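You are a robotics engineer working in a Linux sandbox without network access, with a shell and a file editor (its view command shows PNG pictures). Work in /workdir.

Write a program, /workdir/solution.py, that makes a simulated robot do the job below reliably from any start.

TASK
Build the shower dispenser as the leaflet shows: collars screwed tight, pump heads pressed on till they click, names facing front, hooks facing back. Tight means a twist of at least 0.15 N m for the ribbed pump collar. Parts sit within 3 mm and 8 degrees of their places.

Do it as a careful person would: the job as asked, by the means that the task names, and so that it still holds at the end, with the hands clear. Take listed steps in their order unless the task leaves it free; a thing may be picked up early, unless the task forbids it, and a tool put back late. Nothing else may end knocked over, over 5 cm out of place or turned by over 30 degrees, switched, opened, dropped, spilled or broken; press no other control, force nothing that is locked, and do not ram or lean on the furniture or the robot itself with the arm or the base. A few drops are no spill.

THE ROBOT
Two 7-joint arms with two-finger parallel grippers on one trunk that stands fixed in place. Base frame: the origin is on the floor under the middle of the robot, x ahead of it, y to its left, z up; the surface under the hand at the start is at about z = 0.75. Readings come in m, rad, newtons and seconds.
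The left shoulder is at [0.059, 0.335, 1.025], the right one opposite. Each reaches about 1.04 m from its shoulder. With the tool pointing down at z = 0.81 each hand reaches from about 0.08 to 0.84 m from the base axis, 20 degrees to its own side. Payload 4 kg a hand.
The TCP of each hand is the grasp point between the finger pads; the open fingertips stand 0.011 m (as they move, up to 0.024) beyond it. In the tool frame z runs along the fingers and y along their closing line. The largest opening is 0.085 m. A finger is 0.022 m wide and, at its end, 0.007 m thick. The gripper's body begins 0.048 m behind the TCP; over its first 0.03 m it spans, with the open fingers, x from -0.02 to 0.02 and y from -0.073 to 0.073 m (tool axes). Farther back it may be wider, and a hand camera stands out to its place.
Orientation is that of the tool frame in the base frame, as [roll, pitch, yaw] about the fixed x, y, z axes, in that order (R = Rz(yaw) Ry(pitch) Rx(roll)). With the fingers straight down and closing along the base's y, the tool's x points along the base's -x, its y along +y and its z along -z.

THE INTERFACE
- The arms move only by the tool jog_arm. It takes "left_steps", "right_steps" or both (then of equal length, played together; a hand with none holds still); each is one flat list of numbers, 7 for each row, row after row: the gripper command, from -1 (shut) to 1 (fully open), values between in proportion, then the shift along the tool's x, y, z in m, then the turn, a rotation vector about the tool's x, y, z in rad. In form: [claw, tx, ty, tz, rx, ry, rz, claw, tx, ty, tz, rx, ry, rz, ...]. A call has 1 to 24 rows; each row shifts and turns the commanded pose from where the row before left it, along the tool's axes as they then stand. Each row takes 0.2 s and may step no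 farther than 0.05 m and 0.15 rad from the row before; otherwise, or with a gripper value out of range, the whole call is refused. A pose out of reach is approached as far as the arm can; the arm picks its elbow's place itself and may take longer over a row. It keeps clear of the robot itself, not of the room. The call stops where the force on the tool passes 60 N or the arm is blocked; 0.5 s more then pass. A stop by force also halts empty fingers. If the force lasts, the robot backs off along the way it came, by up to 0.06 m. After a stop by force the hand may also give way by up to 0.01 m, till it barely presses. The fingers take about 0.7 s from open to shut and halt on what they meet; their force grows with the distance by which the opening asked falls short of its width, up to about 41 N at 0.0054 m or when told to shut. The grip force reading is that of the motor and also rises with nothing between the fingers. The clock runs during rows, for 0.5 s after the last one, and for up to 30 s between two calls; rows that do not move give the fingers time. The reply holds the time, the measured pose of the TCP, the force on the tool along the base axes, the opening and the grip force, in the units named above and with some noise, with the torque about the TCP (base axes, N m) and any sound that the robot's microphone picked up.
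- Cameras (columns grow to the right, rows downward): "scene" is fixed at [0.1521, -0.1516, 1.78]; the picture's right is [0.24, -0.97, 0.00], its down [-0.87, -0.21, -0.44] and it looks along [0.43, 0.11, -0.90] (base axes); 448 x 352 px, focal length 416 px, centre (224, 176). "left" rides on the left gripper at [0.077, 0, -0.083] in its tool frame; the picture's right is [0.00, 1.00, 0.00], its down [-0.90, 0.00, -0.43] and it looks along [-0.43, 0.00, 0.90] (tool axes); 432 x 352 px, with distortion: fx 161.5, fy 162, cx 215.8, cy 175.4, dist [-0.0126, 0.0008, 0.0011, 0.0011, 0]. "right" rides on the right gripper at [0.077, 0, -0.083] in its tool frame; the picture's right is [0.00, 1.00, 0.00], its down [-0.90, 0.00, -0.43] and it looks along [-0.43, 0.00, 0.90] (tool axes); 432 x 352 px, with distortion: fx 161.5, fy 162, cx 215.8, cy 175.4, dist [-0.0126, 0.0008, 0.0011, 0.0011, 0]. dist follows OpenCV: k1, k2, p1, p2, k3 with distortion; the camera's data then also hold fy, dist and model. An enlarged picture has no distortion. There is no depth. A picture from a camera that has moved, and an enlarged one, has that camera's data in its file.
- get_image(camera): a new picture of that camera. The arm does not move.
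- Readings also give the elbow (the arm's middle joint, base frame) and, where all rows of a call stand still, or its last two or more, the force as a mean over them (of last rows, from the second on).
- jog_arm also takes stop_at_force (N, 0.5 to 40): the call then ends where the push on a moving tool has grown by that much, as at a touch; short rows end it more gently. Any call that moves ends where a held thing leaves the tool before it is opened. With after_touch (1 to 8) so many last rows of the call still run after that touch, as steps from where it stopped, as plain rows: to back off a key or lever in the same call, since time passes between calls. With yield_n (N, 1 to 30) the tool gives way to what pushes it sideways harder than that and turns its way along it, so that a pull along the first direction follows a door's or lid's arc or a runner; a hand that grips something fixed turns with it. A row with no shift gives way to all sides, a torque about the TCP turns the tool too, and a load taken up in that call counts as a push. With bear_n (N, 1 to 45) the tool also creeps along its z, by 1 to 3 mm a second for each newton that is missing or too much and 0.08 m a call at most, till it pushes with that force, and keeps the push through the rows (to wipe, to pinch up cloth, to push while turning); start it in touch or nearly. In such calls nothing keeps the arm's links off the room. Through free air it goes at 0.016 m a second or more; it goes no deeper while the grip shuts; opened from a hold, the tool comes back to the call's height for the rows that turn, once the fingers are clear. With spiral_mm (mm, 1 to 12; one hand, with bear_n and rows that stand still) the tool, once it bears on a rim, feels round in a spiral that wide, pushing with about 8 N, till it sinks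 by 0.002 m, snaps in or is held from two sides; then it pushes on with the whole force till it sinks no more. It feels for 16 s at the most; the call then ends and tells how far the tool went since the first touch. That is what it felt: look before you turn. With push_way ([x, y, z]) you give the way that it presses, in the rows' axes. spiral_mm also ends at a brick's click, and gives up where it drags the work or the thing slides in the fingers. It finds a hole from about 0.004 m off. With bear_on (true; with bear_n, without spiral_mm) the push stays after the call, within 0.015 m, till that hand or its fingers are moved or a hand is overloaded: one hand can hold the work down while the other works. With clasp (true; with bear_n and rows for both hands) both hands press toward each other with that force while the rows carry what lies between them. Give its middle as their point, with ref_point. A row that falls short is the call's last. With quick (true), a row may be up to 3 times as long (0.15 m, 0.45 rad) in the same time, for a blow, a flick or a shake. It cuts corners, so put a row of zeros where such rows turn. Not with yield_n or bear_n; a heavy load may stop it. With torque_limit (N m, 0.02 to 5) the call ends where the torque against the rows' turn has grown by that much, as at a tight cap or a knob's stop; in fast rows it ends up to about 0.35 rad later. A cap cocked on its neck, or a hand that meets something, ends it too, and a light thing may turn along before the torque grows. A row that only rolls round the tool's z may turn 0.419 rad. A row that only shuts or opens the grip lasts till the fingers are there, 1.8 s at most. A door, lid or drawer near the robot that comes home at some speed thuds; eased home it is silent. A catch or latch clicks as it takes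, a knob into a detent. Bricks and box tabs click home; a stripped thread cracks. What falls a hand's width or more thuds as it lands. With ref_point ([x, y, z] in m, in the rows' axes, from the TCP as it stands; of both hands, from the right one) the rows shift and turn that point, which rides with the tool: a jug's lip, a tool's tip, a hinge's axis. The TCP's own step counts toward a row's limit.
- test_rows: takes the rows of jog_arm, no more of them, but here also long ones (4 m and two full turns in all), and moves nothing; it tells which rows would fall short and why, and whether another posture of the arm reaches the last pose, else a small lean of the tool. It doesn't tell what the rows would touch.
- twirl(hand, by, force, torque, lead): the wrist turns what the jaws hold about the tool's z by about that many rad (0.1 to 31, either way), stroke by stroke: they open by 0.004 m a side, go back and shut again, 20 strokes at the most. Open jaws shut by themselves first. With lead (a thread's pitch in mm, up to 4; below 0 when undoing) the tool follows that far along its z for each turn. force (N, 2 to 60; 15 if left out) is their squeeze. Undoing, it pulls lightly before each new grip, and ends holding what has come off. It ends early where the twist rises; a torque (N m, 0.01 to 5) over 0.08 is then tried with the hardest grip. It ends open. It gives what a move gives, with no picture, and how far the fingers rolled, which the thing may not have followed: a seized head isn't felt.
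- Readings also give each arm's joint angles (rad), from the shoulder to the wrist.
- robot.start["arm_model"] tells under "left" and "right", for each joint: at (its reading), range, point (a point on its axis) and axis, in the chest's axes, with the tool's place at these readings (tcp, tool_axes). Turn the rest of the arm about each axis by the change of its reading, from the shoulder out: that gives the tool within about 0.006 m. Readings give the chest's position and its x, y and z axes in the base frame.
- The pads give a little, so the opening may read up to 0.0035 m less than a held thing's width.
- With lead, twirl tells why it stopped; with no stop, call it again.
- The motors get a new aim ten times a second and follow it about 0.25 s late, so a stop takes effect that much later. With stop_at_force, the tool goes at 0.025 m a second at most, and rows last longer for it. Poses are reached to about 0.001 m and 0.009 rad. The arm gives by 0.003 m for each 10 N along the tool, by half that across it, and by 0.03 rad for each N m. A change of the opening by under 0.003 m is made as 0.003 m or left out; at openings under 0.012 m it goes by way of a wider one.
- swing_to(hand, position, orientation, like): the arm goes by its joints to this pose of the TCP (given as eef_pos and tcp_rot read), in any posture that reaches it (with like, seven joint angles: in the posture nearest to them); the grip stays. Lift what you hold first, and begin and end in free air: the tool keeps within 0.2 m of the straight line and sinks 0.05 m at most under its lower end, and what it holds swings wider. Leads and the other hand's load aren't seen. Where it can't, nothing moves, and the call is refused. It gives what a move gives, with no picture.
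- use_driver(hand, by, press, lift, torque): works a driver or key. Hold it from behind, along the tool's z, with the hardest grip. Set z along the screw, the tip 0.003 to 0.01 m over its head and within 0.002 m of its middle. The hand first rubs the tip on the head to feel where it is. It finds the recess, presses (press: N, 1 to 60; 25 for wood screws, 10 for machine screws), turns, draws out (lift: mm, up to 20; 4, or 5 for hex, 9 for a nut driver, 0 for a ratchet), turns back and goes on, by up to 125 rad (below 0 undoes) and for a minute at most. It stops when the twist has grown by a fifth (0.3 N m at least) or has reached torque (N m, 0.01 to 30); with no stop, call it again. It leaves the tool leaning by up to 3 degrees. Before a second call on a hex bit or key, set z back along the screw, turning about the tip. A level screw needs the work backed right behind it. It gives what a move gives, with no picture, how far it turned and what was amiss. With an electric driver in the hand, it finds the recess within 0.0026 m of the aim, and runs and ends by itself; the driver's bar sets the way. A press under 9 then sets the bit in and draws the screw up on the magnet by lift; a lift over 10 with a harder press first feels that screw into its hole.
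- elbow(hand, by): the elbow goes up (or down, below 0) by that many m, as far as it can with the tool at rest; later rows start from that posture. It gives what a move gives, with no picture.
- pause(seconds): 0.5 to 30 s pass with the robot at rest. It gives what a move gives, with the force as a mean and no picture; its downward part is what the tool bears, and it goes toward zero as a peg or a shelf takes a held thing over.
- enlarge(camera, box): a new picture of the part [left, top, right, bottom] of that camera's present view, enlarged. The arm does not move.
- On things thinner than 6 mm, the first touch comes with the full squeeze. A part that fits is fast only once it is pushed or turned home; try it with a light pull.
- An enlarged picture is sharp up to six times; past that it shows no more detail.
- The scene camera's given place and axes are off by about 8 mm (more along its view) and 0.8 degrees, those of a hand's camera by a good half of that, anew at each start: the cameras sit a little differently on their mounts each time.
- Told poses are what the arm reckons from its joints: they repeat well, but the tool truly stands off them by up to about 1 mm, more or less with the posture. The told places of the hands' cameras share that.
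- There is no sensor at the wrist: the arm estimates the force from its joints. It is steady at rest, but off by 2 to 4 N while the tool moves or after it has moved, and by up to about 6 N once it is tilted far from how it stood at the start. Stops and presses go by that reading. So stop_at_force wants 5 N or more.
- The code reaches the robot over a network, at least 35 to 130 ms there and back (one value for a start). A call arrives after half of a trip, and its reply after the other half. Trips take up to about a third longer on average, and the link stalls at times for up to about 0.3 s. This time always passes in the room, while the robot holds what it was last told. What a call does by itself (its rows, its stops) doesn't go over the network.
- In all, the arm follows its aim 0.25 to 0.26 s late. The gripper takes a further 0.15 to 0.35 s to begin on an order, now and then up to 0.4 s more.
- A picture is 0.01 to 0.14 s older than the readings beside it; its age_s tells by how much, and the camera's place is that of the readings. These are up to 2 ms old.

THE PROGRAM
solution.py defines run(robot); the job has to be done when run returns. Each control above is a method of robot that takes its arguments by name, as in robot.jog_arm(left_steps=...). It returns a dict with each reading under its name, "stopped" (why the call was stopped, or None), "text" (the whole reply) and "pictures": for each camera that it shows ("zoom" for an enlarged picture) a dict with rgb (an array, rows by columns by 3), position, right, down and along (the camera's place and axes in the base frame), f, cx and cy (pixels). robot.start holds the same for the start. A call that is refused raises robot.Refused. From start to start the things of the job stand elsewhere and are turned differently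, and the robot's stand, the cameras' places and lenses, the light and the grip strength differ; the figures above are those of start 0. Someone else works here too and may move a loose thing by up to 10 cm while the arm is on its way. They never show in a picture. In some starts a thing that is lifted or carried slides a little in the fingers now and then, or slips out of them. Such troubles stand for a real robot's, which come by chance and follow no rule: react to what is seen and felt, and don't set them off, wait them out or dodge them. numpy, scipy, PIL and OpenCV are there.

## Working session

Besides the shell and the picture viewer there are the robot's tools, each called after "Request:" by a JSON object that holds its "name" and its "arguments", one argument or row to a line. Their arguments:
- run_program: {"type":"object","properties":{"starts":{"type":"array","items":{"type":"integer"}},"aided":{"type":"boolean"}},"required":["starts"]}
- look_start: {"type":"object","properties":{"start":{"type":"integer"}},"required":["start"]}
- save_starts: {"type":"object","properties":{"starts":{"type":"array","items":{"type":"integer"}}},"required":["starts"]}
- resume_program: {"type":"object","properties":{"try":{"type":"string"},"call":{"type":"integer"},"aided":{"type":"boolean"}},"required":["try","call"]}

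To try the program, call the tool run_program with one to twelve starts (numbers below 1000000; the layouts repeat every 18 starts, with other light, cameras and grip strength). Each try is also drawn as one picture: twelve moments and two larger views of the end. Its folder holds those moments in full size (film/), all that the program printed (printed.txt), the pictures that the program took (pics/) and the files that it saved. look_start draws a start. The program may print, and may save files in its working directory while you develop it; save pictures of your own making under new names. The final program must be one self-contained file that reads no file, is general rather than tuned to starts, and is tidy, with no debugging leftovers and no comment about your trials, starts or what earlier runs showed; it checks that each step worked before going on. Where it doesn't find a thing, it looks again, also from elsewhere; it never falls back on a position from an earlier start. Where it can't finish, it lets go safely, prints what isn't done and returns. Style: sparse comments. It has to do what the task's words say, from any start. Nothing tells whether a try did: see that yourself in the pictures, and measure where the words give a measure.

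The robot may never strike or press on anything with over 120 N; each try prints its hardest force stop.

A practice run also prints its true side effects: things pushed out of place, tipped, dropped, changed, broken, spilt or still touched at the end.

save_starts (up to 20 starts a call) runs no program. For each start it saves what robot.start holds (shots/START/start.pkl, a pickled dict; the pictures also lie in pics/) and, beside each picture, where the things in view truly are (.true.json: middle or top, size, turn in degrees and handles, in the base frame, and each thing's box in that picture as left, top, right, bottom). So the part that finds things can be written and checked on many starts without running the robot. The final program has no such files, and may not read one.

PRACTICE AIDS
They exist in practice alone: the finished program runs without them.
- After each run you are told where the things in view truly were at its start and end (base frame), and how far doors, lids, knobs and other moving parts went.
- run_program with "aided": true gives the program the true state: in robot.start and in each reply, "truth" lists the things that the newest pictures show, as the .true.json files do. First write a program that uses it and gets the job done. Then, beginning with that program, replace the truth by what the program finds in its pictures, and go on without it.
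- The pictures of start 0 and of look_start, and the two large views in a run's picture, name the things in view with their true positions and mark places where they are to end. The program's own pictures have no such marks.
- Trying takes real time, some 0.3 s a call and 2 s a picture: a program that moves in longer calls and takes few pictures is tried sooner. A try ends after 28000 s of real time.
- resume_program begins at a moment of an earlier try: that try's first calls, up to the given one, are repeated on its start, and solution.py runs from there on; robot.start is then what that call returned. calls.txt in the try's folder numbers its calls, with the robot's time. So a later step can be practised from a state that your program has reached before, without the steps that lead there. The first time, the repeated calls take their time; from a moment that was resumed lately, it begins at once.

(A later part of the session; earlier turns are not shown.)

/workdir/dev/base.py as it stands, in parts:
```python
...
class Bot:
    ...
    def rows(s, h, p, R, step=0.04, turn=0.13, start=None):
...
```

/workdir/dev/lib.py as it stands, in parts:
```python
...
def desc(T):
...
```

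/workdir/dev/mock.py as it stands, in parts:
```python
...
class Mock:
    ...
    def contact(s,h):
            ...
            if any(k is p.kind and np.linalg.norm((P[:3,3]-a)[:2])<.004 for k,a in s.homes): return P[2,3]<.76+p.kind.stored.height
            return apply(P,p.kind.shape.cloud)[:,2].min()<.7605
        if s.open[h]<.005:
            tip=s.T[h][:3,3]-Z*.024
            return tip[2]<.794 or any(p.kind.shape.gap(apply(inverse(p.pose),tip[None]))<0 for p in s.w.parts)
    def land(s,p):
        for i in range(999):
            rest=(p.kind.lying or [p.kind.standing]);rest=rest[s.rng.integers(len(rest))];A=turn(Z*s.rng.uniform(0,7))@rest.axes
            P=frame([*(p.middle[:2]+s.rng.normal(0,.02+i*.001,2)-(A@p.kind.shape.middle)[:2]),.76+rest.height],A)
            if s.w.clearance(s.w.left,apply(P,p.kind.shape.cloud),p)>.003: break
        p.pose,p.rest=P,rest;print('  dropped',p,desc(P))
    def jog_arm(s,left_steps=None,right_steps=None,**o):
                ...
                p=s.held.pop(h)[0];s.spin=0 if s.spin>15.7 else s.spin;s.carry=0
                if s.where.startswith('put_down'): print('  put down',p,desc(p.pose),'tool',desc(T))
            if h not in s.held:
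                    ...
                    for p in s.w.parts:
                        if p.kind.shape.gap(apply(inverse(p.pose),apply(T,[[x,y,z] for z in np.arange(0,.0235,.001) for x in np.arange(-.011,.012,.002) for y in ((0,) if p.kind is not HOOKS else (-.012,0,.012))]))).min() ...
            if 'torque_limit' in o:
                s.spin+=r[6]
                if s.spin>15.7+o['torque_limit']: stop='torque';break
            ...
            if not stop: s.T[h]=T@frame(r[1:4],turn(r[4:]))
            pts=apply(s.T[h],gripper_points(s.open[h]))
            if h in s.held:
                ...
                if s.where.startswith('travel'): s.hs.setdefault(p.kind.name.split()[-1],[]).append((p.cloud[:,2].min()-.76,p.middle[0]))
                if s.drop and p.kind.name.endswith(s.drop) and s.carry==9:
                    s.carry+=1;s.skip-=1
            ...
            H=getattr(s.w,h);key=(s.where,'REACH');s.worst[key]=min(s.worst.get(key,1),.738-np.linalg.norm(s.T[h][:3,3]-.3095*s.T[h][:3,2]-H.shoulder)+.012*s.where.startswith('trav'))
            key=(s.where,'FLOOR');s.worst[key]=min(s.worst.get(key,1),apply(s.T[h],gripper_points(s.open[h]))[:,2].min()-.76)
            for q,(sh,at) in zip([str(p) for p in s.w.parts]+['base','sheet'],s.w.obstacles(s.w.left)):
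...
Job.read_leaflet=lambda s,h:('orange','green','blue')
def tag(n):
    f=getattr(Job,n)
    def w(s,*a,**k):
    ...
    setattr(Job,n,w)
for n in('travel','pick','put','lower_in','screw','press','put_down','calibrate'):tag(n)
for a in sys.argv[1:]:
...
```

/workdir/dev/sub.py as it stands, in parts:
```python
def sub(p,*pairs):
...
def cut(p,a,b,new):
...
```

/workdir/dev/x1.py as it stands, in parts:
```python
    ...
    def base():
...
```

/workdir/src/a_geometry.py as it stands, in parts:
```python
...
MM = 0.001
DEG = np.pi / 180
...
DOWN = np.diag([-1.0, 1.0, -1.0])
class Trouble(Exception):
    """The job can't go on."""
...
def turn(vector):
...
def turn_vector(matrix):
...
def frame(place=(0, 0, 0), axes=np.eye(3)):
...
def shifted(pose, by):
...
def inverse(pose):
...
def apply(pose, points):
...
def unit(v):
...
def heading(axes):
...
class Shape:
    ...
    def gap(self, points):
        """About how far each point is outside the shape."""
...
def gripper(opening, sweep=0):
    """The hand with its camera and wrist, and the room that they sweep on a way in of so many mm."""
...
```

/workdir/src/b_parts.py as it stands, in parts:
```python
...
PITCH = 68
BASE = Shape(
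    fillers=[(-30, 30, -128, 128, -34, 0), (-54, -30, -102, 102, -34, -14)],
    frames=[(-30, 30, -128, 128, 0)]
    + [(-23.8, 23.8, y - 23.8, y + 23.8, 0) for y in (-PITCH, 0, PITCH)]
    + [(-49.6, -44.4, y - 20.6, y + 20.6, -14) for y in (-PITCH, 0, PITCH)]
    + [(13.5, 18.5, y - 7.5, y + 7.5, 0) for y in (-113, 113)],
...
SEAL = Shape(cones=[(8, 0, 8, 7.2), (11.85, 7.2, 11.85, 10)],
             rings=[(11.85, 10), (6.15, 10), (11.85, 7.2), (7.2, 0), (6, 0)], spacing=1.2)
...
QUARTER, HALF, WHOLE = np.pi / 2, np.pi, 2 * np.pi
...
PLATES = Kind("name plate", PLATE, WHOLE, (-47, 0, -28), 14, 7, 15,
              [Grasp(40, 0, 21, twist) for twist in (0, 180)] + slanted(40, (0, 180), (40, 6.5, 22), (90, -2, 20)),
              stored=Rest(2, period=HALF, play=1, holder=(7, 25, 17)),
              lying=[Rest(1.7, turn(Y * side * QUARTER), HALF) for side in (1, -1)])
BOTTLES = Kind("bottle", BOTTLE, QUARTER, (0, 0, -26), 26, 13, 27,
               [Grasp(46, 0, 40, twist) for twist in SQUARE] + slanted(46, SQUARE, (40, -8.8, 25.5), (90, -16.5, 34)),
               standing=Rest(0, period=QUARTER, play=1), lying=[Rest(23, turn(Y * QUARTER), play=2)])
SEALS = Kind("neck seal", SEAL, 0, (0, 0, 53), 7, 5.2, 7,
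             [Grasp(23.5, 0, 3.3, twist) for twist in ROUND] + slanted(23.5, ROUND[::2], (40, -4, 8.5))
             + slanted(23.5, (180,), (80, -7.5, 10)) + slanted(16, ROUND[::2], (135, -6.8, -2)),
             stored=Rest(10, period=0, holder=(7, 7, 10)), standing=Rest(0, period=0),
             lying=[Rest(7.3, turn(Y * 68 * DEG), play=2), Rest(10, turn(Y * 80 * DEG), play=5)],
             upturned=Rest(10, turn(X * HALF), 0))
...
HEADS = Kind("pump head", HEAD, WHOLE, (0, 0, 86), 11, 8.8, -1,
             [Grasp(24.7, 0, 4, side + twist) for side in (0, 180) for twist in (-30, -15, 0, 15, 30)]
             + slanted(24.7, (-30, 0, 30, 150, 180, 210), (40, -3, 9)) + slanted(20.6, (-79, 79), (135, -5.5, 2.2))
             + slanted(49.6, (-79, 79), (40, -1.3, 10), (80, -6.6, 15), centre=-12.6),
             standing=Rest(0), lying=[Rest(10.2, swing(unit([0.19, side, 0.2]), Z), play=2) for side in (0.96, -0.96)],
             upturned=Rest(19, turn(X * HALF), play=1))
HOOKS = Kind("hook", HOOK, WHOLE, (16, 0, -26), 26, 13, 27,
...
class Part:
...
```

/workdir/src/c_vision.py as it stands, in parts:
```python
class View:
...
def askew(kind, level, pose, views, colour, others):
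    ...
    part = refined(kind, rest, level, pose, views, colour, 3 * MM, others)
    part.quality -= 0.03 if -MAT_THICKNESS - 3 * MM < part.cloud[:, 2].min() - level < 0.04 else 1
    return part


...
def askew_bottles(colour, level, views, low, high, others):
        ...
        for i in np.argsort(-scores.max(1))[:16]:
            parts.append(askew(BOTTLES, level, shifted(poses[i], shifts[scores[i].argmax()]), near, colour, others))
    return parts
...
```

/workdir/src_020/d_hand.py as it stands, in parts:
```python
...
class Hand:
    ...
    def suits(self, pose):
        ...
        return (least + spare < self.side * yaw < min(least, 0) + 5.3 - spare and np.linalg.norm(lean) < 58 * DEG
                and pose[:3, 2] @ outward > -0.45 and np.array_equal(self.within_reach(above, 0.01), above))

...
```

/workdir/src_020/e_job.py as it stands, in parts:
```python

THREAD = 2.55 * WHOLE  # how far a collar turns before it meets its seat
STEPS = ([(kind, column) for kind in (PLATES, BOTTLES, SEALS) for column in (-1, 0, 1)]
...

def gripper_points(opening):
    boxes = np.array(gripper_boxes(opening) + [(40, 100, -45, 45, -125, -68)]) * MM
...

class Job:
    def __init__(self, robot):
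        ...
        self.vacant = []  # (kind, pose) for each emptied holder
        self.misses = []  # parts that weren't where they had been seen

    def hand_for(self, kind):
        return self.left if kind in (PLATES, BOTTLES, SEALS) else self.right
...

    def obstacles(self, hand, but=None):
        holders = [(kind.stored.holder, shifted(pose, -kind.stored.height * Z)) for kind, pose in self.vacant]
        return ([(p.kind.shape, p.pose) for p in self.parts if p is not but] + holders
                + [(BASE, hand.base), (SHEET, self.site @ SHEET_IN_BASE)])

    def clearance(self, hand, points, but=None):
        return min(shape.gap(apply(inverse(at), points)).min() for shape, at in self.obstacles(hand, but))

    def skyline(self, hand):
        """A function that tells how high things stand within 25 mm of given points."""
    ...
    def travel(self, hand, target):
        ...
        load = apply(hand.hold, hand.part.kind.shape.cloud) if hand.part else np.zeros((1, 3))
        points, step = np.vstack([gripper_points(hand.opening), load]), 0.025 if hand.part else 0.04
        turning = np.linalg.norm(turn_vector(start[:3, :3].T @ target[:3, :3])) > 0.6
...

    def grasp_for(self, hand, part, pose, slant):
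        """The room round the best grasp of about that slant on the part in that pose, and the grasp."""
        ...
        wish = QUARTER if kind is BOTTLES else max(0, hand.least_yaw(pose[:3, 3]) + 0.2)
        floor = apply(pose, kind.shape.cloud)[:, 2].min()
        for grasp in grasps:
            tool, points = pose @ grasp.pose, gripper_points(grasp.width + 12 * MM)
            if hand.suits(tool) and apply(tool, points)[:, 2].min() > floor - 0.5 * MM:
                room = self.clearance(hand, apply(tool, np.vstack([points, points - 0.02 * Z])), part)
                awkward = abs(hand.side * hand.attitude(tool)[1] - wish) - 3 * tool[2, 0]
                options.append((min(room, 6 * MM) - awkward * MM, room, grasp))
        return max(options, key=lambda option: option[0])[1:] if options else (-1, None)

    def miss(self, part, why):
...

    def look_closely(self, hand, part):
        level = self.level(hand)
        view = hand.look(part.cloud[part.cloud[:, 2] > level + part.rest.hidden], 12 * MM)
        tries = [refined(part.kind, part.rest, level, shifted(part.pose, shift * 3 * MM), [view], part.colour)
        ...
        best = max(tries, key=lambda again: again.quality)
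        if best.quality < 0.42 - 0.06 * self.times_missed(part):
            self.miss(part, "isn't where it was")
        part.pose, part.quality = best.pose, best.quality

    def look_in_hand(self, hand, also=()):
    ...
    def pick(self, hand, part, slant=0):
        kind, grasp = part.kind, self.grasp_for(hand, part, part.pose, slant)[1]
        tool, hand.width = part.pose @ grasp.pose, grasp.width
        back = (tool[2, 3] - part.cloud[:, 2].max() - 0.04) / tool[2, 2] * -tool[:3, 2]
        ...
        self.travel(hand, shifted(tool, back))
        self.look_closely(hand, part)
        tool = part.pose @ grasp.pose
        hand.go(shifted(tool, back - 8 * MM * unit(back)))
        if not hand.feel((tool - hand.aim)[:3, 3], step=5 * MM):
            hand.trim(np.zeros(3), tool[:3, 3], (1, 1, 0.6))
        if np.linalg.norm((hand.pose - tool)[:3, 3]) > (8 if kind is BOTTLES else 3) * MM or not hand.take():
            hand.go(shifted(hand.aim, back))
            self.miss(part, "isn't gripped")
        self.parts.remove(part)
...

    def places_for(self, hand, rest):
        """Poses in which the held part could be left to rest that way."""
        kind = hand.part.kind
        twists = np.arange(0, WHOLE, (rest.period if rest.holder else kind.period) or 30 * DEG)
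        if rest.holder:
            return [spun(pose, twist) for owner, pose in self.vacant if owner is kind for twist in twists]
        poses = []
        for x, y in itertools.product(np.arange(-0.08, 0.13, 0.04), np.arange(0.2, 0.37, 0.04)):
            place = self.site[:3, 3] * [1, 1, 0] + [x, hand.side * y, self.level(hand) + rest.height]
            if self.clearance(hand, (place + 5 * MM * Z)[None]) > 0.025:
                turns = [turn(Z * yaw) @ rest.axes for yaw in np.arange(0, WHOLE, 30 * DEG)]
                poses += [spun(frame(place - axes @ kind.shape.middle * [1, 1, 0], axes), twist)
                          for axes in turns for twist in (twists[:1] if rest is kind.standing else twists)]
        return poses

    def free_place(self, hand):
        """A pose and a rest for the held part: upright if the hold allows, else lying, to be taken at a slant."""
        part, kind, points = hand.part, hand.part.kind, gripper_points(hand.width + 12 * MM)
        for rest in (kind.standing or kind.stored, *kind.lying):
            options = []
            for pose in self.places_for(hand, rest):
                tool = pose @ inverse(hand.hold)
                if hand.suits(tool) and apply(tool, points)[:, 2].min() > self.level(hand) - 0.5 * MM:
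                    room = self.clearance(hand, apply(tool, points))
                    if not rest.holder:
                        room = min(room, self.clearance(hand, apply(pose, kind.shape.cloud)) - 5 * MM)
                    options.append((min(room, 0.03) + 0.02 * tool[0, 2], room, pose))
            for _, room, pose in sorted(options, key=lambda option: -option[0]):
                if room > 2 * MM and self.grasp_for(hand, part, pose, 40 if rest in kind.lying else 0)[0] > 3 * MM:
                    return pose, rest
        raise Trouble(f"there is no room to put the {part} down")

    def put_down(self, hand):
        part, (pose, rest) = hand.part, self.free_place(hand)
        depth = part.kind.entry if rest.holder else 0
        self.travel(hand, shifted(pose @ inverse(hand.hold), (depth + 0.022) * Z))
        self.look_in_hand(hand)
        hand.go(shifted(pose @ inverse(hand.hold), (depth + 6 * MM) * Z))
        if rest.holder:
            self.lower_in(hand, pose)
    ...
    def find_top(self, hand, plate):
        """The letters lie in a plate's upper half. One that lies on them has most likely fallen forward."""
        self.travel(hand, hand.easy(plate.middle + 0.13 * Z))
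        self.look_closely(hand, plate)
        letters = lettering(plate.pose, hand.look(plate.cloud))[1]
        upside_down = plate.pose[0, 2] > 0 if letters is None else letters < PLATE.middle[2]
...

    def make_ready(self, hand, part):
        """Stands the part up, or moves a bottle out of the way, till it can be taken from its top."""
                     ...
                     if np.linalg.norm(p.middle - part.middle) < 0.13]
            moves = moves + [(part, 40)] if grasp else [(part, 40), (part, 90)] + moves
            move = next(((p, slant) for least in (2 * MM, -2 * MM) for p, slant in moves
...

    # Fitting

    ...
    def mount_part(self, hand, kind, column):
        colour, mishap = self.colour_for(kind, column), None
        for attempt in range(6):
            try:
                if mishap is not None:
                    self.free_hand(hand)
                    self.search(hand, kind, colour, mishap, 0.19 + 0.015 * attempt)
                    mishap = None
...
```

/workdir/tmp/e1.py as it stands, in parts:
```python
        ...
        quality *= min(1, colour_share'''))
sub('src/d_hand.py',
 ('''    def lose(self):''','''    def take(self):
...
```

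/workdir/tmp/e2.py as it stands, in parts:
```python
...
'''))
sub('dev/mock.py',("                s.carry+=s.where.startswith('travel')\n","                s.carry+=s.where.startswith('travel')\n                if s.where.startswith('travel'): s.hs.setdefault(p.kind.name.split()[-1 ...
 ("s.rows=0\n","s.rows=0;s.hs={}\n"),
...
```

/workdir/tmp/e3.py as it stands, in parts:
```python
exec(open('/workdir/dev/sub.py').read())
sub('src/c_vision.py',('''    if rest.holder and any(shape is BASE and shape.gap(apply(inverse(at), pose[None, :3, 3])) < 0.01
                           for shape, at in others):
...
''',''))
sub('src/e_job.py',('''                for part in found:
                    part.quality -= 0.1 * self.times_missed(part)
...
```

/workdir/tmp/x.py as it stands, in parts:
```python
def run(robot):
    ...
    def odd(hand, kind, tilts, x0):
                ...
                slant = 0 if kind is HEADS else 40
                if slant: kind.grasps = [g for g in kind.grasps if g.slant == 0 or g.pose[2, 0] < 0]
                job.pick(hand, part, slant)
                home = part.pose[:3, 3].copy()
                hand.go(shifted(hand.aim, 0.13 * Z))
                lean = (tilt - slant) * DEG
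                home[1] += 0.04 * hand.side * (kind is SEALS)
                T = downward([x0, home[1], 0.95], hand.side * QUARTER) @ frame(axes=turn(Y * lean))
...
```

```bash
cd /workdir && cat > tmp/e.py <<'E'
exec(open('/workdir/dev/sub.py').read())
sub('src/c_vision.py',('shifts[scores[i].argmax()]), near, colour, others))','shifts[scores[i].argmax()]), views, colour, others))'),
('part.cloud[:, 2].min() - level < 0.04 else 1','part.cloud[:, 2].min() - level < 0.08 else 1'))
f='src/e_job.py'
cut(f,'def gripper_points(opening):','class Job:','''def lowest(shape, pose):
    return apply(pose, shape.cloud)[:, 2].min()


def gap_between(shape, pose, other, at):
    relative = inverse(pose) @ at
    return min(shape.gap(apply(relative, other.cloud)).min(), other.gap(apply(inverse(relative), shape.cloud)).min())


''')
cut(f,'    def clearance(self','    def skyline','''    def clearance(self, hand, shape, pose, but=None):
        """The room round a shape, up to 30 mm."""
        cloud = apply(pose, shape.cloud)
        near = [(other, at) for other, at in self.obstacles(hand, but)
                if cdist(cloud, apply(at, other.middle[None])).min() < other.radius + 0.04]
        return min([0.03] + [gap_between(shape, pose, *thing) for thing in near])

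''')
sub(f,('np.vstack([gripper_points(hand.opening), load])','np.vstack([gripper(hand.opening).cloud, load])'),
('''        self.misses = []  # parts that weren't where they had been seen
''','''        self.misses = []  # parts that weren't where they had been seen
        self.blocked = []  # poses that a hand couldn't get to
'''))
cut(f,'        floor = apply(pose, kind.shape.cloud)[:, 2].min()','        return max(options, key=lambda option: option[0])[1:]','''        for grasp in grasps:
            tool, shape = pose @ grasp.pose, gripper(grasp.width + 12 * MM, 50)
            if (hand.suits(tool) and lowest(shape, tool) > lowest(kind.shape, pose) - 0.5 * MM
                    and not any(alike(tool, other) for other in self.blocked)):
                room = self.clearance(hand, shape, tool, part)
                awkward = abs(hand.side * hand.attitude(tool)[1] - wish) - 3 * tool[2, 0]
                options.append((min(room, 6 * MM) - awkward * MM, room, grasp))
''')
sub(f,('''def gap_between(''','''def alike(pose, other):
    off = inverse(pose) @ other
    return np.linalg.norm(off[:3, 3]) < 0.015 and np.linalg.norm(turn_vector(off[:3, :3])) < 35 * DEG


def gap_between('''),
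('''    def look_closely(self, hand, part):
        level = self.level(hand)
''','''    def look_closely(self, hand, part, must_see=True):
        level = self.level(hand)
'''),
('''        if best.quality < 0.42 - 0.06 * self.times_missed(part):
            self.miss(part, "isn't where it was")
        part.pose, part.quality = best.pose, best.quality
''','''        if best.quality > 0.42 - 0.06 * self.times_missed(part):
            part.pose, part.quality = best.pose, best.quality
        elif must_see:
            self.miss(part, "isn't where it was")

    def look_from_above(self, hand, part):
        self.travel(hand, hand.easy(part.middle + 0.12 * Z))
        self.look_closely(hand, part)
'''),
('''        kind, grasp = part.kind, self.grasp_for(hand, part, part.pose, slant)[1]
''','''        if slant:
            self.look_from_above(hand, part)
        kind, grasp = part.kind, self.grasp_for(hand, part, part.pose, slant)[1]
        if not grasp:
            self.miss(part, "can't be got at")
'''),
('''        self.look_closely(hand, part)
        tool = part.pose @ grasp.pose
''','''        self.look_closely(hand, part, must_see=not slant)
        tool = part.pose @ grasp.pose
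'''),
('''        if np.linalg.norm((hand.pose - tool)[:3, 3]) > (8 if kind is BOTTLES else 3) * MM or not hand.take():
            hand.go(shifted(hand.aim, back))
''','''        blocked = np.linalg.norm((hand.pose - tool)[:3, 3]) > (8 if kind is BOTTLES else 3) * MM
        if blocked or not hand.take():
            self.blocked += [tool] * int(blocked and self.times_missed(part) > 0)
            hand.go(shifted(hand.aim, back))
'''))
cut(f,'    def places_for(','    def put_down(','''    def places_for(self, hand, rest):
        """Poses in which the held part could be left to rest that way, with the fingers side by side."""
        kind = hand.part.kind
        twists = np.arange(0, WHOLE, (rest.period if rest.holder else kind.period) or 15 * DEG)
        if rest.holder:
            return [spun(pose, twist) for owner, pose in self.vacant if owner is kind for twist in twists]
        attitude = min((rest.axes @ turn(Z * twist) for twist in twists),
                       key=lambda axes: (axes @ hand.hold[:3, :3].T)[2, 2])
        turns = [turn(Z * yaw) @ attitude for yaw in np.arange(0, WHOLE, 30 * DEG)]
        poses = []
        for x, y in itertools.product(np.arange(-0.11, 0.13, 0.045), np.arange(0, 0.37, 0.045)):
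            place = self.site[:3, 3] * [1, 1, 0] + [x, hand.side * y, self.level(hand) + rest.height]
            if self.clearance(hand, SEAL, frame(place)) > 0.02:
                poses += [frame(place - axes @ kind.shape.middle * [1, 1, 0], axes) for axes in turns]
        return poses

    def free_place(self, hand):
        """A pose and a rest for the held part: upright if the hold allows, else lying, to be taken at a slant."""
        part, kind, shape = hand.part, hand.part.kind, gripper(hand.width + 12 * MM)
        for rest in (kind.standing or kind.stored, *kind.lying):
            options = []
            for pose in self.places_for(hand, rest):
                tool = pose @ inverse(hand.hold)
                fall = self.level(hand) - lowest(shape, tool)
                if fall < (0.012 if rest in kind.lying else 2 * MM) and hand.suits(tool):
                    room = self.clearance(hand, shape, shifted(tool, max(0, fall) * Z))
                    if not rest.holder:
                        room = min(room, self.clearance(hand, kind.shape, pose) - 5 * MM)
                    far = np.linalg.norm((pose - hand.load)[:2, 3])
                    options.append((room + 0.02 * tool[0, 2] - max(0, fall) - 0.03 * far, room, pose))
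            for _, room, pose in sorted(options, key=lambda option: -option[0]):
                if room > 2 * MM and self.grasp_for(hand, part, pose, 40 if rest in kind.lying else 0)[0] > 3 * MM:
                    return pose, rest
        raise Trouble(f"there is no room to put the {part} down")

''')
sub(f,('''        hand.go(shifted(pose @ inverse(hand.hold), (depth + 6 * MM) * Z))
''','''        tool = pose @ inverse(hand.hold)
        hand.go(shifted(tool, (max(depth, self.level(hand) - lowest(gripper(hand.opening), tool)) + 6 * MM) * Z))
'''),
('''        self.travel(hand, hand.easy(plate.middle + 0.13 * Z))
        self.look_closely(hand, plate)
''','''        self.look_from_above(hand, plate)
'''),
('''moves + [(part, 40)] if grasp else [(part, 40), (part, 90)] + moves''','''moves + [(part, 40)] if grasp else [(part, slant) for slant in (40, 90, 140)] + moves'''),
('''        for attempt in range(6):
''','''        for attempt in range(9):
'''),('0.19 + 0.015 * attempt','0.19 + 0.015 * (attempt % 4)'))
sub('src/d_hand.py',('outward > -0.45','outward > -0.38'))
sub('dev/mock.py',("pts=apply(s.T[h],gripper_points(s.open[h]))","pts=apply(s.T[h],gripper(s.open[h]).cloud)"),("apply(s.T[h],gripper_points(s.open[h]))[:,2]","apply(s.T[h],gripper(s.open[h]).cloud)[:,2]"),
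("rest=(p.kind.lying or [p.kind.standing]);","rest=[r for r in (*p.kind.lying[:1 if p.kind is SEALS else 2],p.kind.standing,p.kind.upturned) if r];"),
("s.w.clearance(s.w.left,apply(P,p.kind.shape.cloud),p)","s.w.clearance(s.w.left,p.kind.shape,P,p)"),
("s.open[h]=p.kind.grasps[0].width","s.open[h]=getattr(J[0],h).width"),
("for y in ((0,) if p.kind is not HOOKS else (-.012,0,.012))","for y in ((0,) if p.kind not in (HOOKS,HEADS) else (-.012,0,.012))"),
("def tag(n):","J=[0];_ji=Job.__init__\ndef ji(s,r): _ji(s,r);J[0]=s\nJob.__init__=ji\ndef tag(n):"),
("            return apply(P,p.kind.shape.cloud)[:,2].min()<.7605","            return min(lowest(p.kind.shape,P),lowest(gripper(s.open[h]),s.T[h])+.0007)<.7605"),
("                if s.where.startswith('put_down'): print(","                if s.where.startswith('put_down') and lowest(p.kind.shape,p.pose)>.762 and not any(k is p.kind and np.linalg.norm((p.pose[:3,3]-a)[:2])<.004 for k,a in s.homes): print('  falls %.1f'%(lowest(p.kind.shape,p.pose)*1000-760));p.pose=shifted(p.pose,(.76-lowest(p.kind.shape,p.pose))*Z)\n                if s.where.startswith('put_down'): print("))
E
python3 tmp/e.py; export OMP_NUM_THREADS=1; (python3 dev/mock.py 3:collar:1 3:collar:2 12:head:1 12:head:2 > tmp/m1.txt 2>&1 &  python3 dev/mock.py 0:seal:1 7:seal:2 2:plate:1 6:pump:1 > tmp/m2.txt 2>&1; wait); grep -hv heights tmp/m1.txt tmp/m2.txt | cut -c1-330
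```

```text
  dropped collar 627.6 -73.8 760.0 | 0.0 0.0 21.2
Looking again, as the collar has slipped out.
['3', 'collar', '1'] calls 393 rows 3031 pics 135 15s {'lower_in seal / bottle': 0, 'pick pump / pump': 2, 'put pump / pump': 1}
  dropped collar 566.0 -191.0 776.2 | -119.7 90.0 0.0
Looking again, as the collar has slipped out.
  put down collar 439.8 -65.0 776.7 | -180.0 90.0 0.0 tool 431.0 -65.0 792.1 | -180.0 0.0 180.0
  put down collar 430.5 -65.0 760.5 | 0.0 0.0 -0.0 tool 420.9 -65.0 786.9 | 180.0 40.0 180.0
['3', 'collar', '2'] calls 419 rows 3224 pics 143 18s {'lower_in seal / bottle': 0, 'pick pump / pump': 2, 'put pump / pump': 1, 'put_down collar / FLOOR': 2}
  dropped pump head 530.6 -98.4 770.2 | 78.2 -11.0 -174.3
Looking again, as the pump head has slipped out.
Looking again, as the pump head can't be got at.
Looking again, as the pump head can't be got at.
Looking again, as the pump head can't be got at.
Looking again, as the pump head can't be got at.
Looking again, as the pump head can't be got at.
Looking again, as the pump head can't be got at.
Looking again, as the pump head can't be got at.
Looking again, as no pump head is found.
Looking again, as no pump head is found.
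Looking again, as no pump head is found.
Looking again, as no pump head is found.
Looking again, as no pump head is found.
Looking again, as no pump head is found.
Looking again, as no pump head is found.
Looking again, as no pump head is found.
Looking again, as no pump head is found.
Stopped, as a pump head can't be fitted. Not done: the right pump head, the left hook, the right hook
['12', 'head', '1'] calls 633 rows 5693 pics 390 27s {'lower_in seal / bottle': 0, 'pick pump / pump': 2, 'put pump / pump': 1, 'travel head / head': 10}
  dropped pump head 508.3 -111.9 770.2 | -78.2 -11.0 128.6
Looking again, as the pump head has slipped out.
  put down pump head 552.2 -142.8 770.5 | -78.2 -11.0 -171.1 tool 567.4 -156.0 785.7 | -179.8 1.6 101.2
  put down pump head 430.7 -27.5 760.3 | 0.0 -0.0 -90.0 tool 419.0 -17.1 786.4 | 180.0 40.0 -169.0
['12', 'head', '2'] calls 427 rows 3378 pics 143 19s {'lower_in seal / bottle': 0, 'pick pump / pump': 2, 'put pump / pump': 1, 'pick head / FLOOR': 2, 'travel hook / head': 6, 'travel hook / collar': 10}
  dropped neck seal 647.6 -45.5 760.0 | 0.0 0.0 21.2
Looking again, as the neck seal has slipped out.
['0', 'seal', '1'] calls 393 rows 3026 pics 135 15s {'travel seal / bottle': 8, 'travel seal / base': 11, 'lower_in seal / bottle': 0, 'pick pump / pump': 2, 'put pump / pump': 1}
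  dropped neck seal 635.0 111.2 767.3 | 0.0 68.0 119.7
Looking again, as the neck seal has slipped out.
  put down neck seal 431.0 65.0 760.5 | 0.0 0.0 0.0 tool 419.6 65.0 787.3 | 180.0 40.0 180.0
['7', 'seal', '2'] calls 406 rows 3132 pics 139 16s {'pick seal / FLOOR': 2, 'lower_in seal / bottle': 0, 'put_down seal / FLOOR': 2, 'pick pump / pump': 2, 'put pump / pump': 1}
  dropped blue name plate 507.5 53.4 761.7 | -169.8 90.0 0.0
Looking again, as the blue name plate has slipped out.
  put down orange bottle 431.0 -30.0 758.9 | -0.0 0.0 -0.0 tool 431.0 -30.0 820.4 | 180.0 0.0 -0.0
  put down orange bottle 431.0 -30.0 759.0 | 0.0 0.0 90.0 tool 431.0 -30.0 821.6 | 180.0 0.0 -0.0
  put down orange bottle 431.0 -30.0 758.9 | 0.0 0.0 -0.0 tool 431.0 -30.0 821.4 | 180.0 0.0 180.0
  put down orange bottle 431.0 -30.0 758.8 | -0.0 0.0 -90.0 tool 431.0 -30.0 821.4 | 180.0 -0.0 180.0
Looking again, as the blue name plate can't be got at.
  put down orange bottle 431.0 -30.0 758.9 | -0.0 0.0 -0.0 tool 431.0 -30.0 821.6 | 180.0 0.0 -0.0
  put down orange bottle 431.0 -30.0 758.9 | -0.0 0.0 90.0 tool 431.0 -30.0 821.4 | 180.0 0.0 -0.0
  put down orange bottle 431.0 -30.0 759.0 | -0.0 0.0 180.0 tool 431.0 -30.0 821.6 | 180.0 0.0 -0.0
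  put down orange bottle 431.0 -30.0 758.9 | 0.0 0.0 90.0 tool 431.0 -30.0 821.4 | 180.0 -0.0 180.0
Looking again, as the blue name plate can't be got at.
  put down orange bottle 431.0 -30.0 758.8 | 0.0 0.0 -0.0 tool 431.0 -30.0 821.4 | 180.0 0.0 180.0
  put down orange bottle 431.0 -30.0 758.9 | 0.0 0.0 90.0 tool 431.0 -30.0 821.6 | 180.0 0.0 0.0
  put down orange bottle 431.0 -30.0 758.9 | 0.0 0.0 -0.0 tool 431.0 -30.0 821.4 | -180.0 0.0 180.0
  put down orange bottle 431.0 -30.0 759.0 | 0.0 0.0 90.0 tool 431.0 -30.0 821.6 | 180.0 0.0 -0.0
Looking again, as the blue name plate can't be got at.
  put down orange bottle 431.0 -30.0 758.9 | 0.0 0.0 -0.0 tool 431.0 -30.0 821.4 | 180.0 0.0 180.0
  put down orange bottle 431.0 -30.0 758.8 | 0.0 0.0 -90.0 tool 431.0 -30.0 821.4 | 180.0 0.0 -180.0
  put down orange bottle 431.0 -30.0 758.9 | 0.0 0.0 180.0 tool 431.0 -30.0 821.6 | 180.0 -0.0 180.0
  put down orange bottle 431.0 -30.0 758.9 | -0.0 0.0 -90.0 tool 431.0 -30.0 821.4 | 180.0 0.0 -0.0
Looking again, as the blue name plate can't be got at.
  put down orange bottle 431.0 -30.0 759.0 | -0.0 0.0 180.0 tool 431.0 -30.0 821.6 | 180.0 0.0 180.0
  put down orange bottle 431.0 -30.0 758.9 | -0.0 0.0 90.0 tool 431.0 -30.0 821.4 | 180.0 0.0 180.0
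  put down orange bottle 431.0 -30.0 758.8 | -0.0 0.0 180.0 tool 431.0 -30.0 821.4 | 180.0 0.0 0.0
  put down orange bottle 431.0 -30.0 758.9 | 0.0 0.0 90.0 tool 431.0 -30.0 821.6 | 180.0 -0.0 180.0
Looking again, as the blue name plate can't be got at.
  put down orange bottle 431.0 -30.0 758.9 | 0.0 0.0 -0.0 tool 431.0 -30.0 821.4 | 180.0 0.0 180.0
  put down orange bottle 431.0 -30.0 759.0 | 0.0 0.0 90.0 tool 431.0 -30.0 821.6 | 180.0 0.0 -0.0
  put down orange bottle 431.0 -30.0 758.9 | 0.0 0.0 -0.0 tool 431.0 -30.0 821.4 | 180.0 0.0 180.0
  put down orange bottle 431.0 -30.0 758.8 | 0.0 0.0 90.0 tool 431.0 -30.0 821.4 | 180.0 0.0 -0.0
Looking again, as the blue name plate can't be got at.
  put down orange bottle 431.0 -30.0 758.9 | 0.0 0.0 180.0 tool 431.0 -30.0 821.6 | 180.0 0.0 -0.0
  put down orange bottle 431.0 -30.0 758.9 | 0.0 0.0 -90.0 tool 431.0 -30.0 821.4 | 180.0 0.0 -0.0
  put down orange bottle 431.0 -30.0 759.0 | 0.0 0.0 -0.0 tool 431.0 -30.0 821.6 | 180.0 0.0 -0.0
  put down orange bottle 431.0 -30.0 758.9 | 0.0 0.0 -90.0 tool 431.0 -30.0 821.4 | 180.0 -0.0 180.0
Looking again, as the blue name plate can't be got at.
Looking again, as no name plate is found.
Stopped, as a name plate can't be fitted. Not done: the right name plate, the middle name plate, the left name plate, the right bottle, the middle bottle, the left bottle, the right neck seal, the middle neck seal, the left neck seal, the left pump, the middle pump, the right pump, the left collar, the middle collar, the right c
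['2', 'plate', '1'] calls 448 rows 3308 pics 194 27s {}
  put down orange bottle 611.0 235.0 758.9 | -0.0 0.0 0.0 tool 606.0 235.0 800.8 | -180.0 40.0 -180.0
  dropped pump 451.6 -167.8 762.6 | -0.0 82.7 -101.0
Looking again, as the pump has slipped out.
  put down pump 656.0 -73.3 763.2 | 0.0 82.7 -90.0 tool 656.0 -157.4 791.6 | 180.0 7.3 90.0
  put down pump 439.4 -314.8 762.0 | 0.0 0.0 -15.0 tool 427.2 -311.6 864.6 | 180.0 40.0 165.0
['6', 'pump', '1'] calls 435 rows 3406 pics 147 18s {'pick bottle / FLOOR': -4, 'travel seal / bottle': 11, 'travel seal / base': 11, 'lower_in seal / bottle': 0, 'pick pump / pump': 2, 'put_down pump / pump': 2, 'put pump / pump': 1}
```

```bash
cd /workdir
cat > tmp/e.py <<'E'
exec(open('/workdir/dev/sub.py').read())
f='src/e_job.py'
sub(f,('def obstacles(self, hand, but=None):','def obstacles(self, hand, *but):'),('if p is not but] + holders','if p not in but] + holders'),
('def clearance(self, hand, shape, pose, but=None):','def clearance(self, hand, shape, pose, *but):'),('in self.obstacles(hand, but)\n','in self.obstacles(hand, *but)\n'),
('def grasp_for(self, hand, part, pose, slant):','def grasp_for(self, hand, part, pose, slant, *but):'),
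('room = self.clearance(hand, shape, tool, part)','room = self.clearance(hand, shape, tool, part, *but)'),
('''    def places_for(self, hand, rest):
        """Poses in which the held part could be left to rest that way, with the fingers side by side."""
''','''    def places_for(self, hand, rest, away_from):
        """Poses in which the held part could be left to rest that way."""
'''),
('''np.arange(0, 0.37, 0.045)):
''','''np.arange(0.36, -0.01, -0.045)):
'''),
('''            if self.clearance(hand, SEAL, frame(place)) > 0.02:
''','''            in_the_way = away_from and (y < 0.2 or np.linalg.norm((place - away_from.middle)[:2]) < 0.12)
            if not in_the_way and self.clearance(hand, SEAL, frame(place)) > 0.02:
'''),
('def free_place(self, hand):','def free_place(self, hand, away_from):'),('self.places_for(hand, rest):','self.places_for(hand, rest, away_from):'),
('''    def put_down(self, hand):
        part, (pose, rest) = hand.part, self.free_place(hand)
''','''    def put_down(self, hand, away_from=None):
        part, (pose, rest) = hand.part, self.free_place(hand, away_from)
'''))
cut(f,'    def make_ready(','    # Fitting','''    def drag(self, hand, part):
        """Draws a part that lies too close to something into the open, under the shut fingertips."""
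        def room(way):
            gaps = [self.clearance(hand, part.kind.shape, shifted(part.pose, share * way), part) for share in (0.3, 1)]
            return sum(gaps) - 0.1 * abs(part.middle[0] + way[0] - hand.base[0, 3] - 0.02)

        way = max((0.04 * turn(Z * a * DEG)[:, 0] for a in range(0, 360, 20)), key=room)
        depths = part.kind.shape.gap(apply(inverse(part.pose), part.middle + np.outer(np.arange(50), MM * Z)))
        top, shape, options = part.middle + np.argmax(depths > 0.5 * MM) * MM * Z, gripper(0), []
        for lean, yaw in itertools.product((0, 0.3, 0.6), np.arange(0, WHOLE, 30 * DEG)):
            axes = turn(lean * np.cross(Z, unit(way))) @ turn(Z * yaw) @ DOWN
            points = shape.cloud @ axes.T
            tool = frame(top - points[points[:, 2] < points[:, 2].min() + MM].mean(0), axes)
            if hand.suits(tool):
                gap = min(self.clearance(hand, shape, shifted(tool, share * way), part) for share in (0, 1))
                options.append((min(gap, 6 * MM) - MM * (lean + 0.2 * abs(hand.attitude(tool)[1])), gap, tool))
        _, gap, tool = max(options, key=lambda option: option[0], default=(0, 0, None))
        if gap > 0:
            hand.grip(0)
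            self.travel(hand, shifted(tool, 0.015 * Z))
            if hand.feel(-0.025 * Z, 5):
                hand.send(hand.path([shifted(hand.aim, way)], 3 * MM), bear_n=6)
            hand.aim = hand.pose
            hand.go(shifted(hand.aim, 0.05 * Z))

    def moves_for(self, hand, part):
        """Parts to move, each with a slant to take it at, so that this one can be taken from its top."""
        bottles = [p for p in self.parts if p.kind is BOTTLES and p is not part and not p.seated
                   and np.linalg.norm(p.middle - part.middle) < 0.15]
        for slant in SLANTS:
            room = self.grasp_for(hand, part, part.pose, slant)[0]
            yield room, part, slant
            for bottle in bottles:
                if self.grasp_for(hand, part, part.pose, slant, bottle)[0] > room + MM:
                    yield from ((self.grasp_for(hand, bottle, bottle.pose, s)[0], bottle, s) for s in SLANTS)

    def make_ready(self, hand, part):
        """Stands the part up, or makes room round it, till it can be taken from its top."""
        if part.kind is PLATES and abs(part.pose[2, 2]) < 0.5:
            self.find_top(hand, part)
        upright = part.rest.holder or part.kind is BOTTLES and part.pose[2, 2] > 0.9
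        for _ in range(5):
            move = next((move for least in ((2 * MM, -2 * MM) if upright or self.times_missed(part) else (2 * MM,))
                         for room, *move in self.moves_for(hand, part) if room > least), None)
            if move == [part, 0]:
                return
            if not move:
                break
            self.pick(hand, *move)
            self.put_down(hand, None if move[0] is part else part)
        if not part.rest.holder:
            self.drag(hand, part)
        self.miss(part, "can't be got at")

''')
sub(f,('''THREAD = ''','''SLANTS = (0, 40, 90, 140)  # of the grasps, from the part's top
THREAD = '''))
sub('dev/mock.py',("            if 'torque_limit' in o:\n","""            if o.get('bear_n')==6:
                p=min(s.w.parts,key=lambda p:np.linalg.norm(p.middle-apply(T,.024*Z)));p.pose=shifted(p.pose,T[:3,:3]@r[1:4])
                if r is rows[0] or not getattr(s,'dr',0)==s.calls: s.dr=s.calls;print('  drag',p,desc(T))
            if 'torque_limit' in o:
"""),("            tip=s.T[h][:3,3]-Z*.024\n            return tip[2]<.794 or any(p.kind.shape.gap(apply(inverse(p.pose),tip[None]))<0 for p in s.w.parts)",
"            tip=apply(s.T[h],[[x,0,.024] for x in ((0,) if s.T[h][2,2]<-.99 else (-.011,0,.011))])\n            return BASE.gap(apply(inverse(s.w.left.base),tip)).min()<0 or tip[:,2].min()<.76 or any(p.kind.shape.gap(apply(inverse(p.pose),tip)).min()<0 for p in s.w.parts)"),
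("'put_down','calibrate')","'put_down','calibrate','drag')"))
E
python3 tmp/e.py
cat > dev/recover.py <<'E'
# recover.py KINDWORD seed0 seed1 : mock from just before that kind's step until the dropped part is fitted
import sys,io,contextlib
word,a,b=sys.argv[1],int(sys.argv[2]),int(sys.argv[3]);verbose=len(sys.argv)>4;sys.argv=sys.argv[:1]
exec(open('/workdir/dev/mock.py').read())
for seed in range(a,b):
    M=Mock(seed%18,word,seed);M.skip=0;j=Job(M);j.site=j.left.base=j.right.base=M.w.left.base.copy();j.order=('orange','green','blue')
    first=next(i for i,(k,c) in enumerate(STEPS) if k.name.endswith(word));n=first+M.rng.integers(2 if word=='hook' else 3);M.carryat=0
    for k,c in STEPS[:n]:
        p=min([p for p in M.w.parts if p.kind is k and p.colour==j.colour_for(k,c) and not p.seated],key=lambda p:abs(p.middle[1]-j.site[1,3]))
        if p.rest.holder: j.vacant.append((k,frame([*apply(p.pose,Z*p.rest.hidden/2)[:2],.76+p.rest.height],turn(Z*heading(p.pose)))));M.w.vacant.append(j.vacant[-1])
        p.in_base=frame(k.seat+Y*c*(113 if k is HOOKS else PITCH)*MM);p.pose=j.site@p.in_base;p.column=c
    j.parts=[copy.copy(p) for p in M.w.parts];j.steps=STEPS[n:];k,c=STEPS[n];h=j.hand_for(k);M.at=M.rng.integers(3,14);out=io.StringIO();t=time.time();res='ok'
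    with contextlib.redirect_stdout(out):
        try:
            j.park(j.left);j.park(j.right)
            while j.steps and j.steps[0][0] is k: j.mount_part(h,*j.steps[0]);del j.steps[0]
        except Trouble as e: res='FAIL '+str(e)
    L=out.getvalue().split('\n');bad={' / '.join(k):round(v*1000) for k,v in M.worst.items() if v<(.004 if k[0].startswith('trav') else -.0015) and not k[0].startswith(('press','calib'))}
    print(word,seed,res,'downs',sum('put down' in l for l in L),'drags',sum('drag' in l for l in L),'looks',sum('Looking' in l for l in L),'%.0fs'%(time.time()-t),bad or '',next((l[9:] for l in L if 'dropped' in l),'') if res!='ok' or bad else '',flush=True)
    if verbose: print('\n'.join(L[:25]))
E
sed -i 's/and s.carry==9:/and s.carry==getattr(s,"at",9):/' dev/mock.py
export OMP_NUM_THREADS=1; (for k in plate seal collar; do python3 dev/recover.py $k 0 18; done > tmp/m1.txt 2>&1 & for k in pump head hook bottle; do python3 dev/recover.py $k 0 18; done > tmp/m2.txt 2>&1; wait); cat tmp/m1.txt tmp/m2.txt | awk '/FAIL|\{|Error|line/{print;next}{c[$1]++;d[$1]+=$5;g[$1]+=$7}END{for(k in c)print k,c[k],"ok; downs",d[k],"drags",g[k]}' | cut -c1-260
```

```text
plate 2 FAIL a name plate can't be fitted downs 35 drags 7 looks 9 30s   blue name plate 437.1 207.5 761.7 | 33.4 90.0 0.0
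plate 3 FAIL a name plate can't be fitted downs 35 drags 8 looks 9 33s   blue name plate 475.5 263.8 761.7 | 38.6 90.0 0.0
plate 7 ok downs 2 drags 1 looks 2 3s {'travel  / seal': 4, 'drag plate / plate': -2}  green name plate 511.1 134.0 761.7 | -2.1 90.0 0.0
plate 11 FAIL a name plate can't be fitted downs 40 drags 8 looks 9 38s   blue name plate 433.5 -4.5 761.7 | -166.0 -90.0 0.0
plate 12 FAIL a name plate can't be fitted downs 35 drags 8 looks 9 32s   blue name plate 458.8 34.6 761.7 | -81.3 -90.0 0.0
plate 17 FAIL a name plate can't be fitted downs 35 drags 8 looks 9 28s   orange name plate 488.9 179.6 761.7 | 136.3 90.0 0.0
seal 1 FAIL there is no room to put the neck seal down downs 0 drags 0 looks 1 1s   neck seal 614.9 134.9 770.0 | 180.0 0.0 57.8
seal 5 FAIL there is no room to put the neck seal down downs 0 drags 0 looks 1 1s   neck seal 586.4 387.7 770.0 | -180.0 0.0 -153.3
seal 7 FAIL there is no room to put the neck seal down downs 0 drags 0 looks 1 1s   neck seal 623.2 131.4 770.0 | 180.0 0.0 -48.9
seal 8 FAIL there is no room to put the neck seal down downs 0 drags 0 looks 1 1s   neck seal 612.8 8.7 770.0 | 180.0 0.0 127.8
seal 12 FAIL there is no room to put the neck seal down downs 0 drags 0 looks 1 1s   neck seal 655.5 113.8 770.0 | 180.0 0.0 75.9
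seal 13 FAIL there is no room to put the neck seal down downs 0 drags 0 looks 1 1s   neck seal 622.4 218.3 770.0 | 180.0 0.0 -34.7
seal 15 FAIL there is no room to put the neck seal down downs 0 drags 0 looks 1 1s   neck seal 622.3 224.0 770.0 | 180.0 0.0 138.1
collar 1 FAIL there is no room to put the collar down downs 0 drags 0 looks 1 2s   collar 561.0 -177.0 777.5 | 180.0 0.0 -122.2
collar 5 ok downs 2 drags 0 looks 1 5s {'travel collar / collar': 1}  collar 609.4 -278.8 777.5 | -180.0 0.0 -153.3
collar 7 FAIL there is no room to put the collar down downs 0 drags 0 looks 1 2s   collar 549.9 -181.4 777.5 | 180.0 0.0 -48.9
collar 8 FAIL there is no room to put the collar down downs 0 drags 0 looks 1 2s   collar 614.0 -337.8 777.5 | 180.0 0.0 127.8
collar 10 ok downs 2 drags 0 looks 1 5s {'travel collar / collar': -7}  collar 598.6 -305.4 776.2 | 27.7 90.0 0.0
collar 12 FAIL there is no room to put the collar down downs 0 drags 0 looks 1 2s   collar 635.5 128.5 777.5 | 180.0 0.0 75.9
collar 15 FAIL there is no room to put the collar down downs 0 drags 0 looks 1 2s   collar 582.3 -202.6 777.5 | 180.0 0.0 138.1
pump 0 ok downs 2 drags 3 looks 4 6s {'drag pump / pump': -2}  pump 433.5 -297.6 762.6 | 0.0 82.7 16.4
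pump 4 ok downs 2 drags 2 looks 3 5s {'drag pump / pump': -2}  pump 461.3 -135.0 762.6 | 0.0 82.7 12.6
pump 9 ok downs 2 drags 2 looks 3 4s {'drag pump / pump': -2}  pump 454.4 -194.3 762.6 | 0.0 82.7 10.7
pump 10 ok downs 2 drags 4 looks 5 5s {'drag pump / pump': -2}  pump 506.3 -329.5 762.6 | 0.0 82.7 170.7
pump 13 ok downs 2 drags 1 looks 2 4s {'drag pump / pump': -2}  pump 510.9 -139.2 762.6 | -0.0 82.7 12.1
head 1 FAIL there is no room to put the pump head down downs 0 drags 0 looks 1 1s   pump head 510.2 -195.1 779.0 | 180.0 0.0 -122.2
head 5 FAIL there is no room to put the pump head down downs 0 drags 0 looks 1 1s {'travel head / head': 2}  pump head 506.8 -283.5 779.0 | -180.0 0.0 -153.3
head 6 ok downs 1 drags 1 looks 2 4s {'travel  / head': 0, 'drag head / head': -5}  pump head 504.6 -268.2 770.2 | -78.2 -11.0 156.9
head 7 FAIL there is no room to put the pump head down downs 0 drags 2 looks 3 2s {'drag head / head': -5}  pump head 508.4 -185.4 779.0 | 180.0 0.0 -48.9
head 8 FAIL there is no room to put the pump head down downs 0 drags 3 looks 4 3s {'drag head / head': -5}  pump head 495.1 -327.1 779.0 | 180.0 0.0 127.8
head 9 FAIL there is no room to put the pump head down downs 0 drags 0 looks 1 1s   pump head 541.1 -179.4 779.0 | 180.0 0.0 -14.9
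head 10 ok downs 2 drags 0 looks 1 5s {'travel head / head': -4, ' / head': -2}  pump head 534.3 -306.9 770.2 | 78.2 -11.0 -36.7
head 11 FAIL there is no room to put the pump head down downs 0 drags 1 looks 2 2s {'drag head / head': -4}  pump head 451.8 -148.9 779.0 | 180.0 0.0 -21.0
head 12 FAIL there is no room to put the pump head down downs 0 drags 0 looks 1 1s   pump head 617.2 91.3 779.0 | 180.0 0.0 20.7
head 13 ok downs 2 drags 4 looks 5 7s {'drag head / head': -5}  pump head 518.5 -152.3 779.0 | -180.0 0.0 -113.8
head 15 FAIL there is no room to put the pump head down downs 0 drags 3 looks 4 3s {'drag head / head': -5}  pump head 492.0 -200.5 779.0 | 180.0 0.0 138.1
head 16 ok downs 2 drags 1 looks 2 6s {'travel  / head': 1, 'drag head / head': -5}  pump head 577.9 -236.5 770.2 | -78.2 -11.0 68.7
head 17 ok downs 1 drags 1 looks 2 3s {'travel  / head': 0, 'drag head / head': -5}  pump head 481.2 -329.0 770.2 | 78.2 -11.0 -145.2
hook 9 ok downs 2 drags 1 looks 2 4s {'drag hook / hook': -2}  hook 560.1 -232.3 767.0 | -90.0 0.0 -14.9
hook 12 FAIL a hook can't be fitted downs 0 drags 0 looks 17 12s   hook 708.6 112.1 767.0 | -90.0 0.0 75.9
bottle 1 ok downs 0 drags 0 looks 1 1s {'travel bottle / bottle': -9}  green bottle 614.9 -6.9 760.0 | 0.0 0.0 57.8
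bottle 2 ok downs 2 drags 0 looks 1 3s {'travel bottle / bottle': -4}  blue bottle 412.7 424.1 783.0 | 33.4 90.0 0.0
bottle 3 ok downs 2 drags 0 looks 1 3s {'travel bottle / bottle': -17}  blue bottle 527.0 459.2 783.0 | 38.6 90.0 0.0
bottle 4 ok downs 0 drags 0 looks 1 1s {'travel bottle / bottle': -14}  orange bottle 654.2 82.6 760.0 | 0.0 0.0 31.5
bottle 5 ok downs 0 drags 0 looks 1 1s {'travel bottle / bottle': -16, ' / bottle': -3}  orange bottle 667.7 324.7 760.0 | 0.0 0.0 -153.3
bottle 6 ok downs 2 drags 0 looks 1 3s {'pick bottle / FLOOR': -4, 'travel bottle / bottle': -7}  green bottle 675.3 -59.6 783.0 | -148.0 90.0 0.0
bottle 7 ok downs 0 drags 0 looks 1 1s {'travel bottle / bottle': -19, ' / bottle': -2}  green bottle 623.2 -22.8 760.0 | 0.0 0.0 -48.9
bottle 8 ok downs 0 drags 0 looks 1 2s {'travel  / bottle': -1, 'pick bottle / FLOOR': -4, 'travel bottle / bottle': -16, ' / bottle': -17}  blue bottle 570.3 312.7 760.0 | 0.0 0.0 127.8
bottle 9 ok downs 1 drags 0 looks 1 2s {'travel bottle / bottle': -17}  orange bottle 674.7 228.7 783.0 | 118.1 90.0 0.0
bottle 10 ok downs 2 drags 0 looks 1 3s {'travel bottle / bottle': -13}  orange bottle 607.7 331.8 783.0 | 27.7 90.0 0.0
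bottle 11 ok downs 1 drags 0 looks 1 3s {'travel bottle / bottle': -4}  blue bottle 563.4 140.5 760.0 | 0.0 0.0 -37.1
bottle 12 FAIL a bottle can't be fitted downs 0 drags 8 looks 9 5s {'travel bottle / bottle': -7}  blue bottle 494.1 334.5 783.0 | 91.1 90.0 0.0
bottle 15 ok downs 0 drags 0 looks 1 1s {'travel bottle / bottle': -16, ' / bottle': -3}  orange bottle 622.3 144.9 760.0 | 0.0 0.0 138.1
bottle 17 ok downs 1 drags 0 looks 1 2s {'travel bottle / bottle': -18}  orange bottle 647.4 280.5 783.0 | 136.3 90.0 0.0
hook 16 ok; downs 25 drags 0
pump 13 ok; downs 19 drags 9
plate 12 ok; downs 24 drags 11
seal 11 ok; downs 10 drags 1
bottle 4 ok; downs 4 drags 0
head 5 ok; downs 8 drags 0
collar 11 ok; downs 14 drags 4
```

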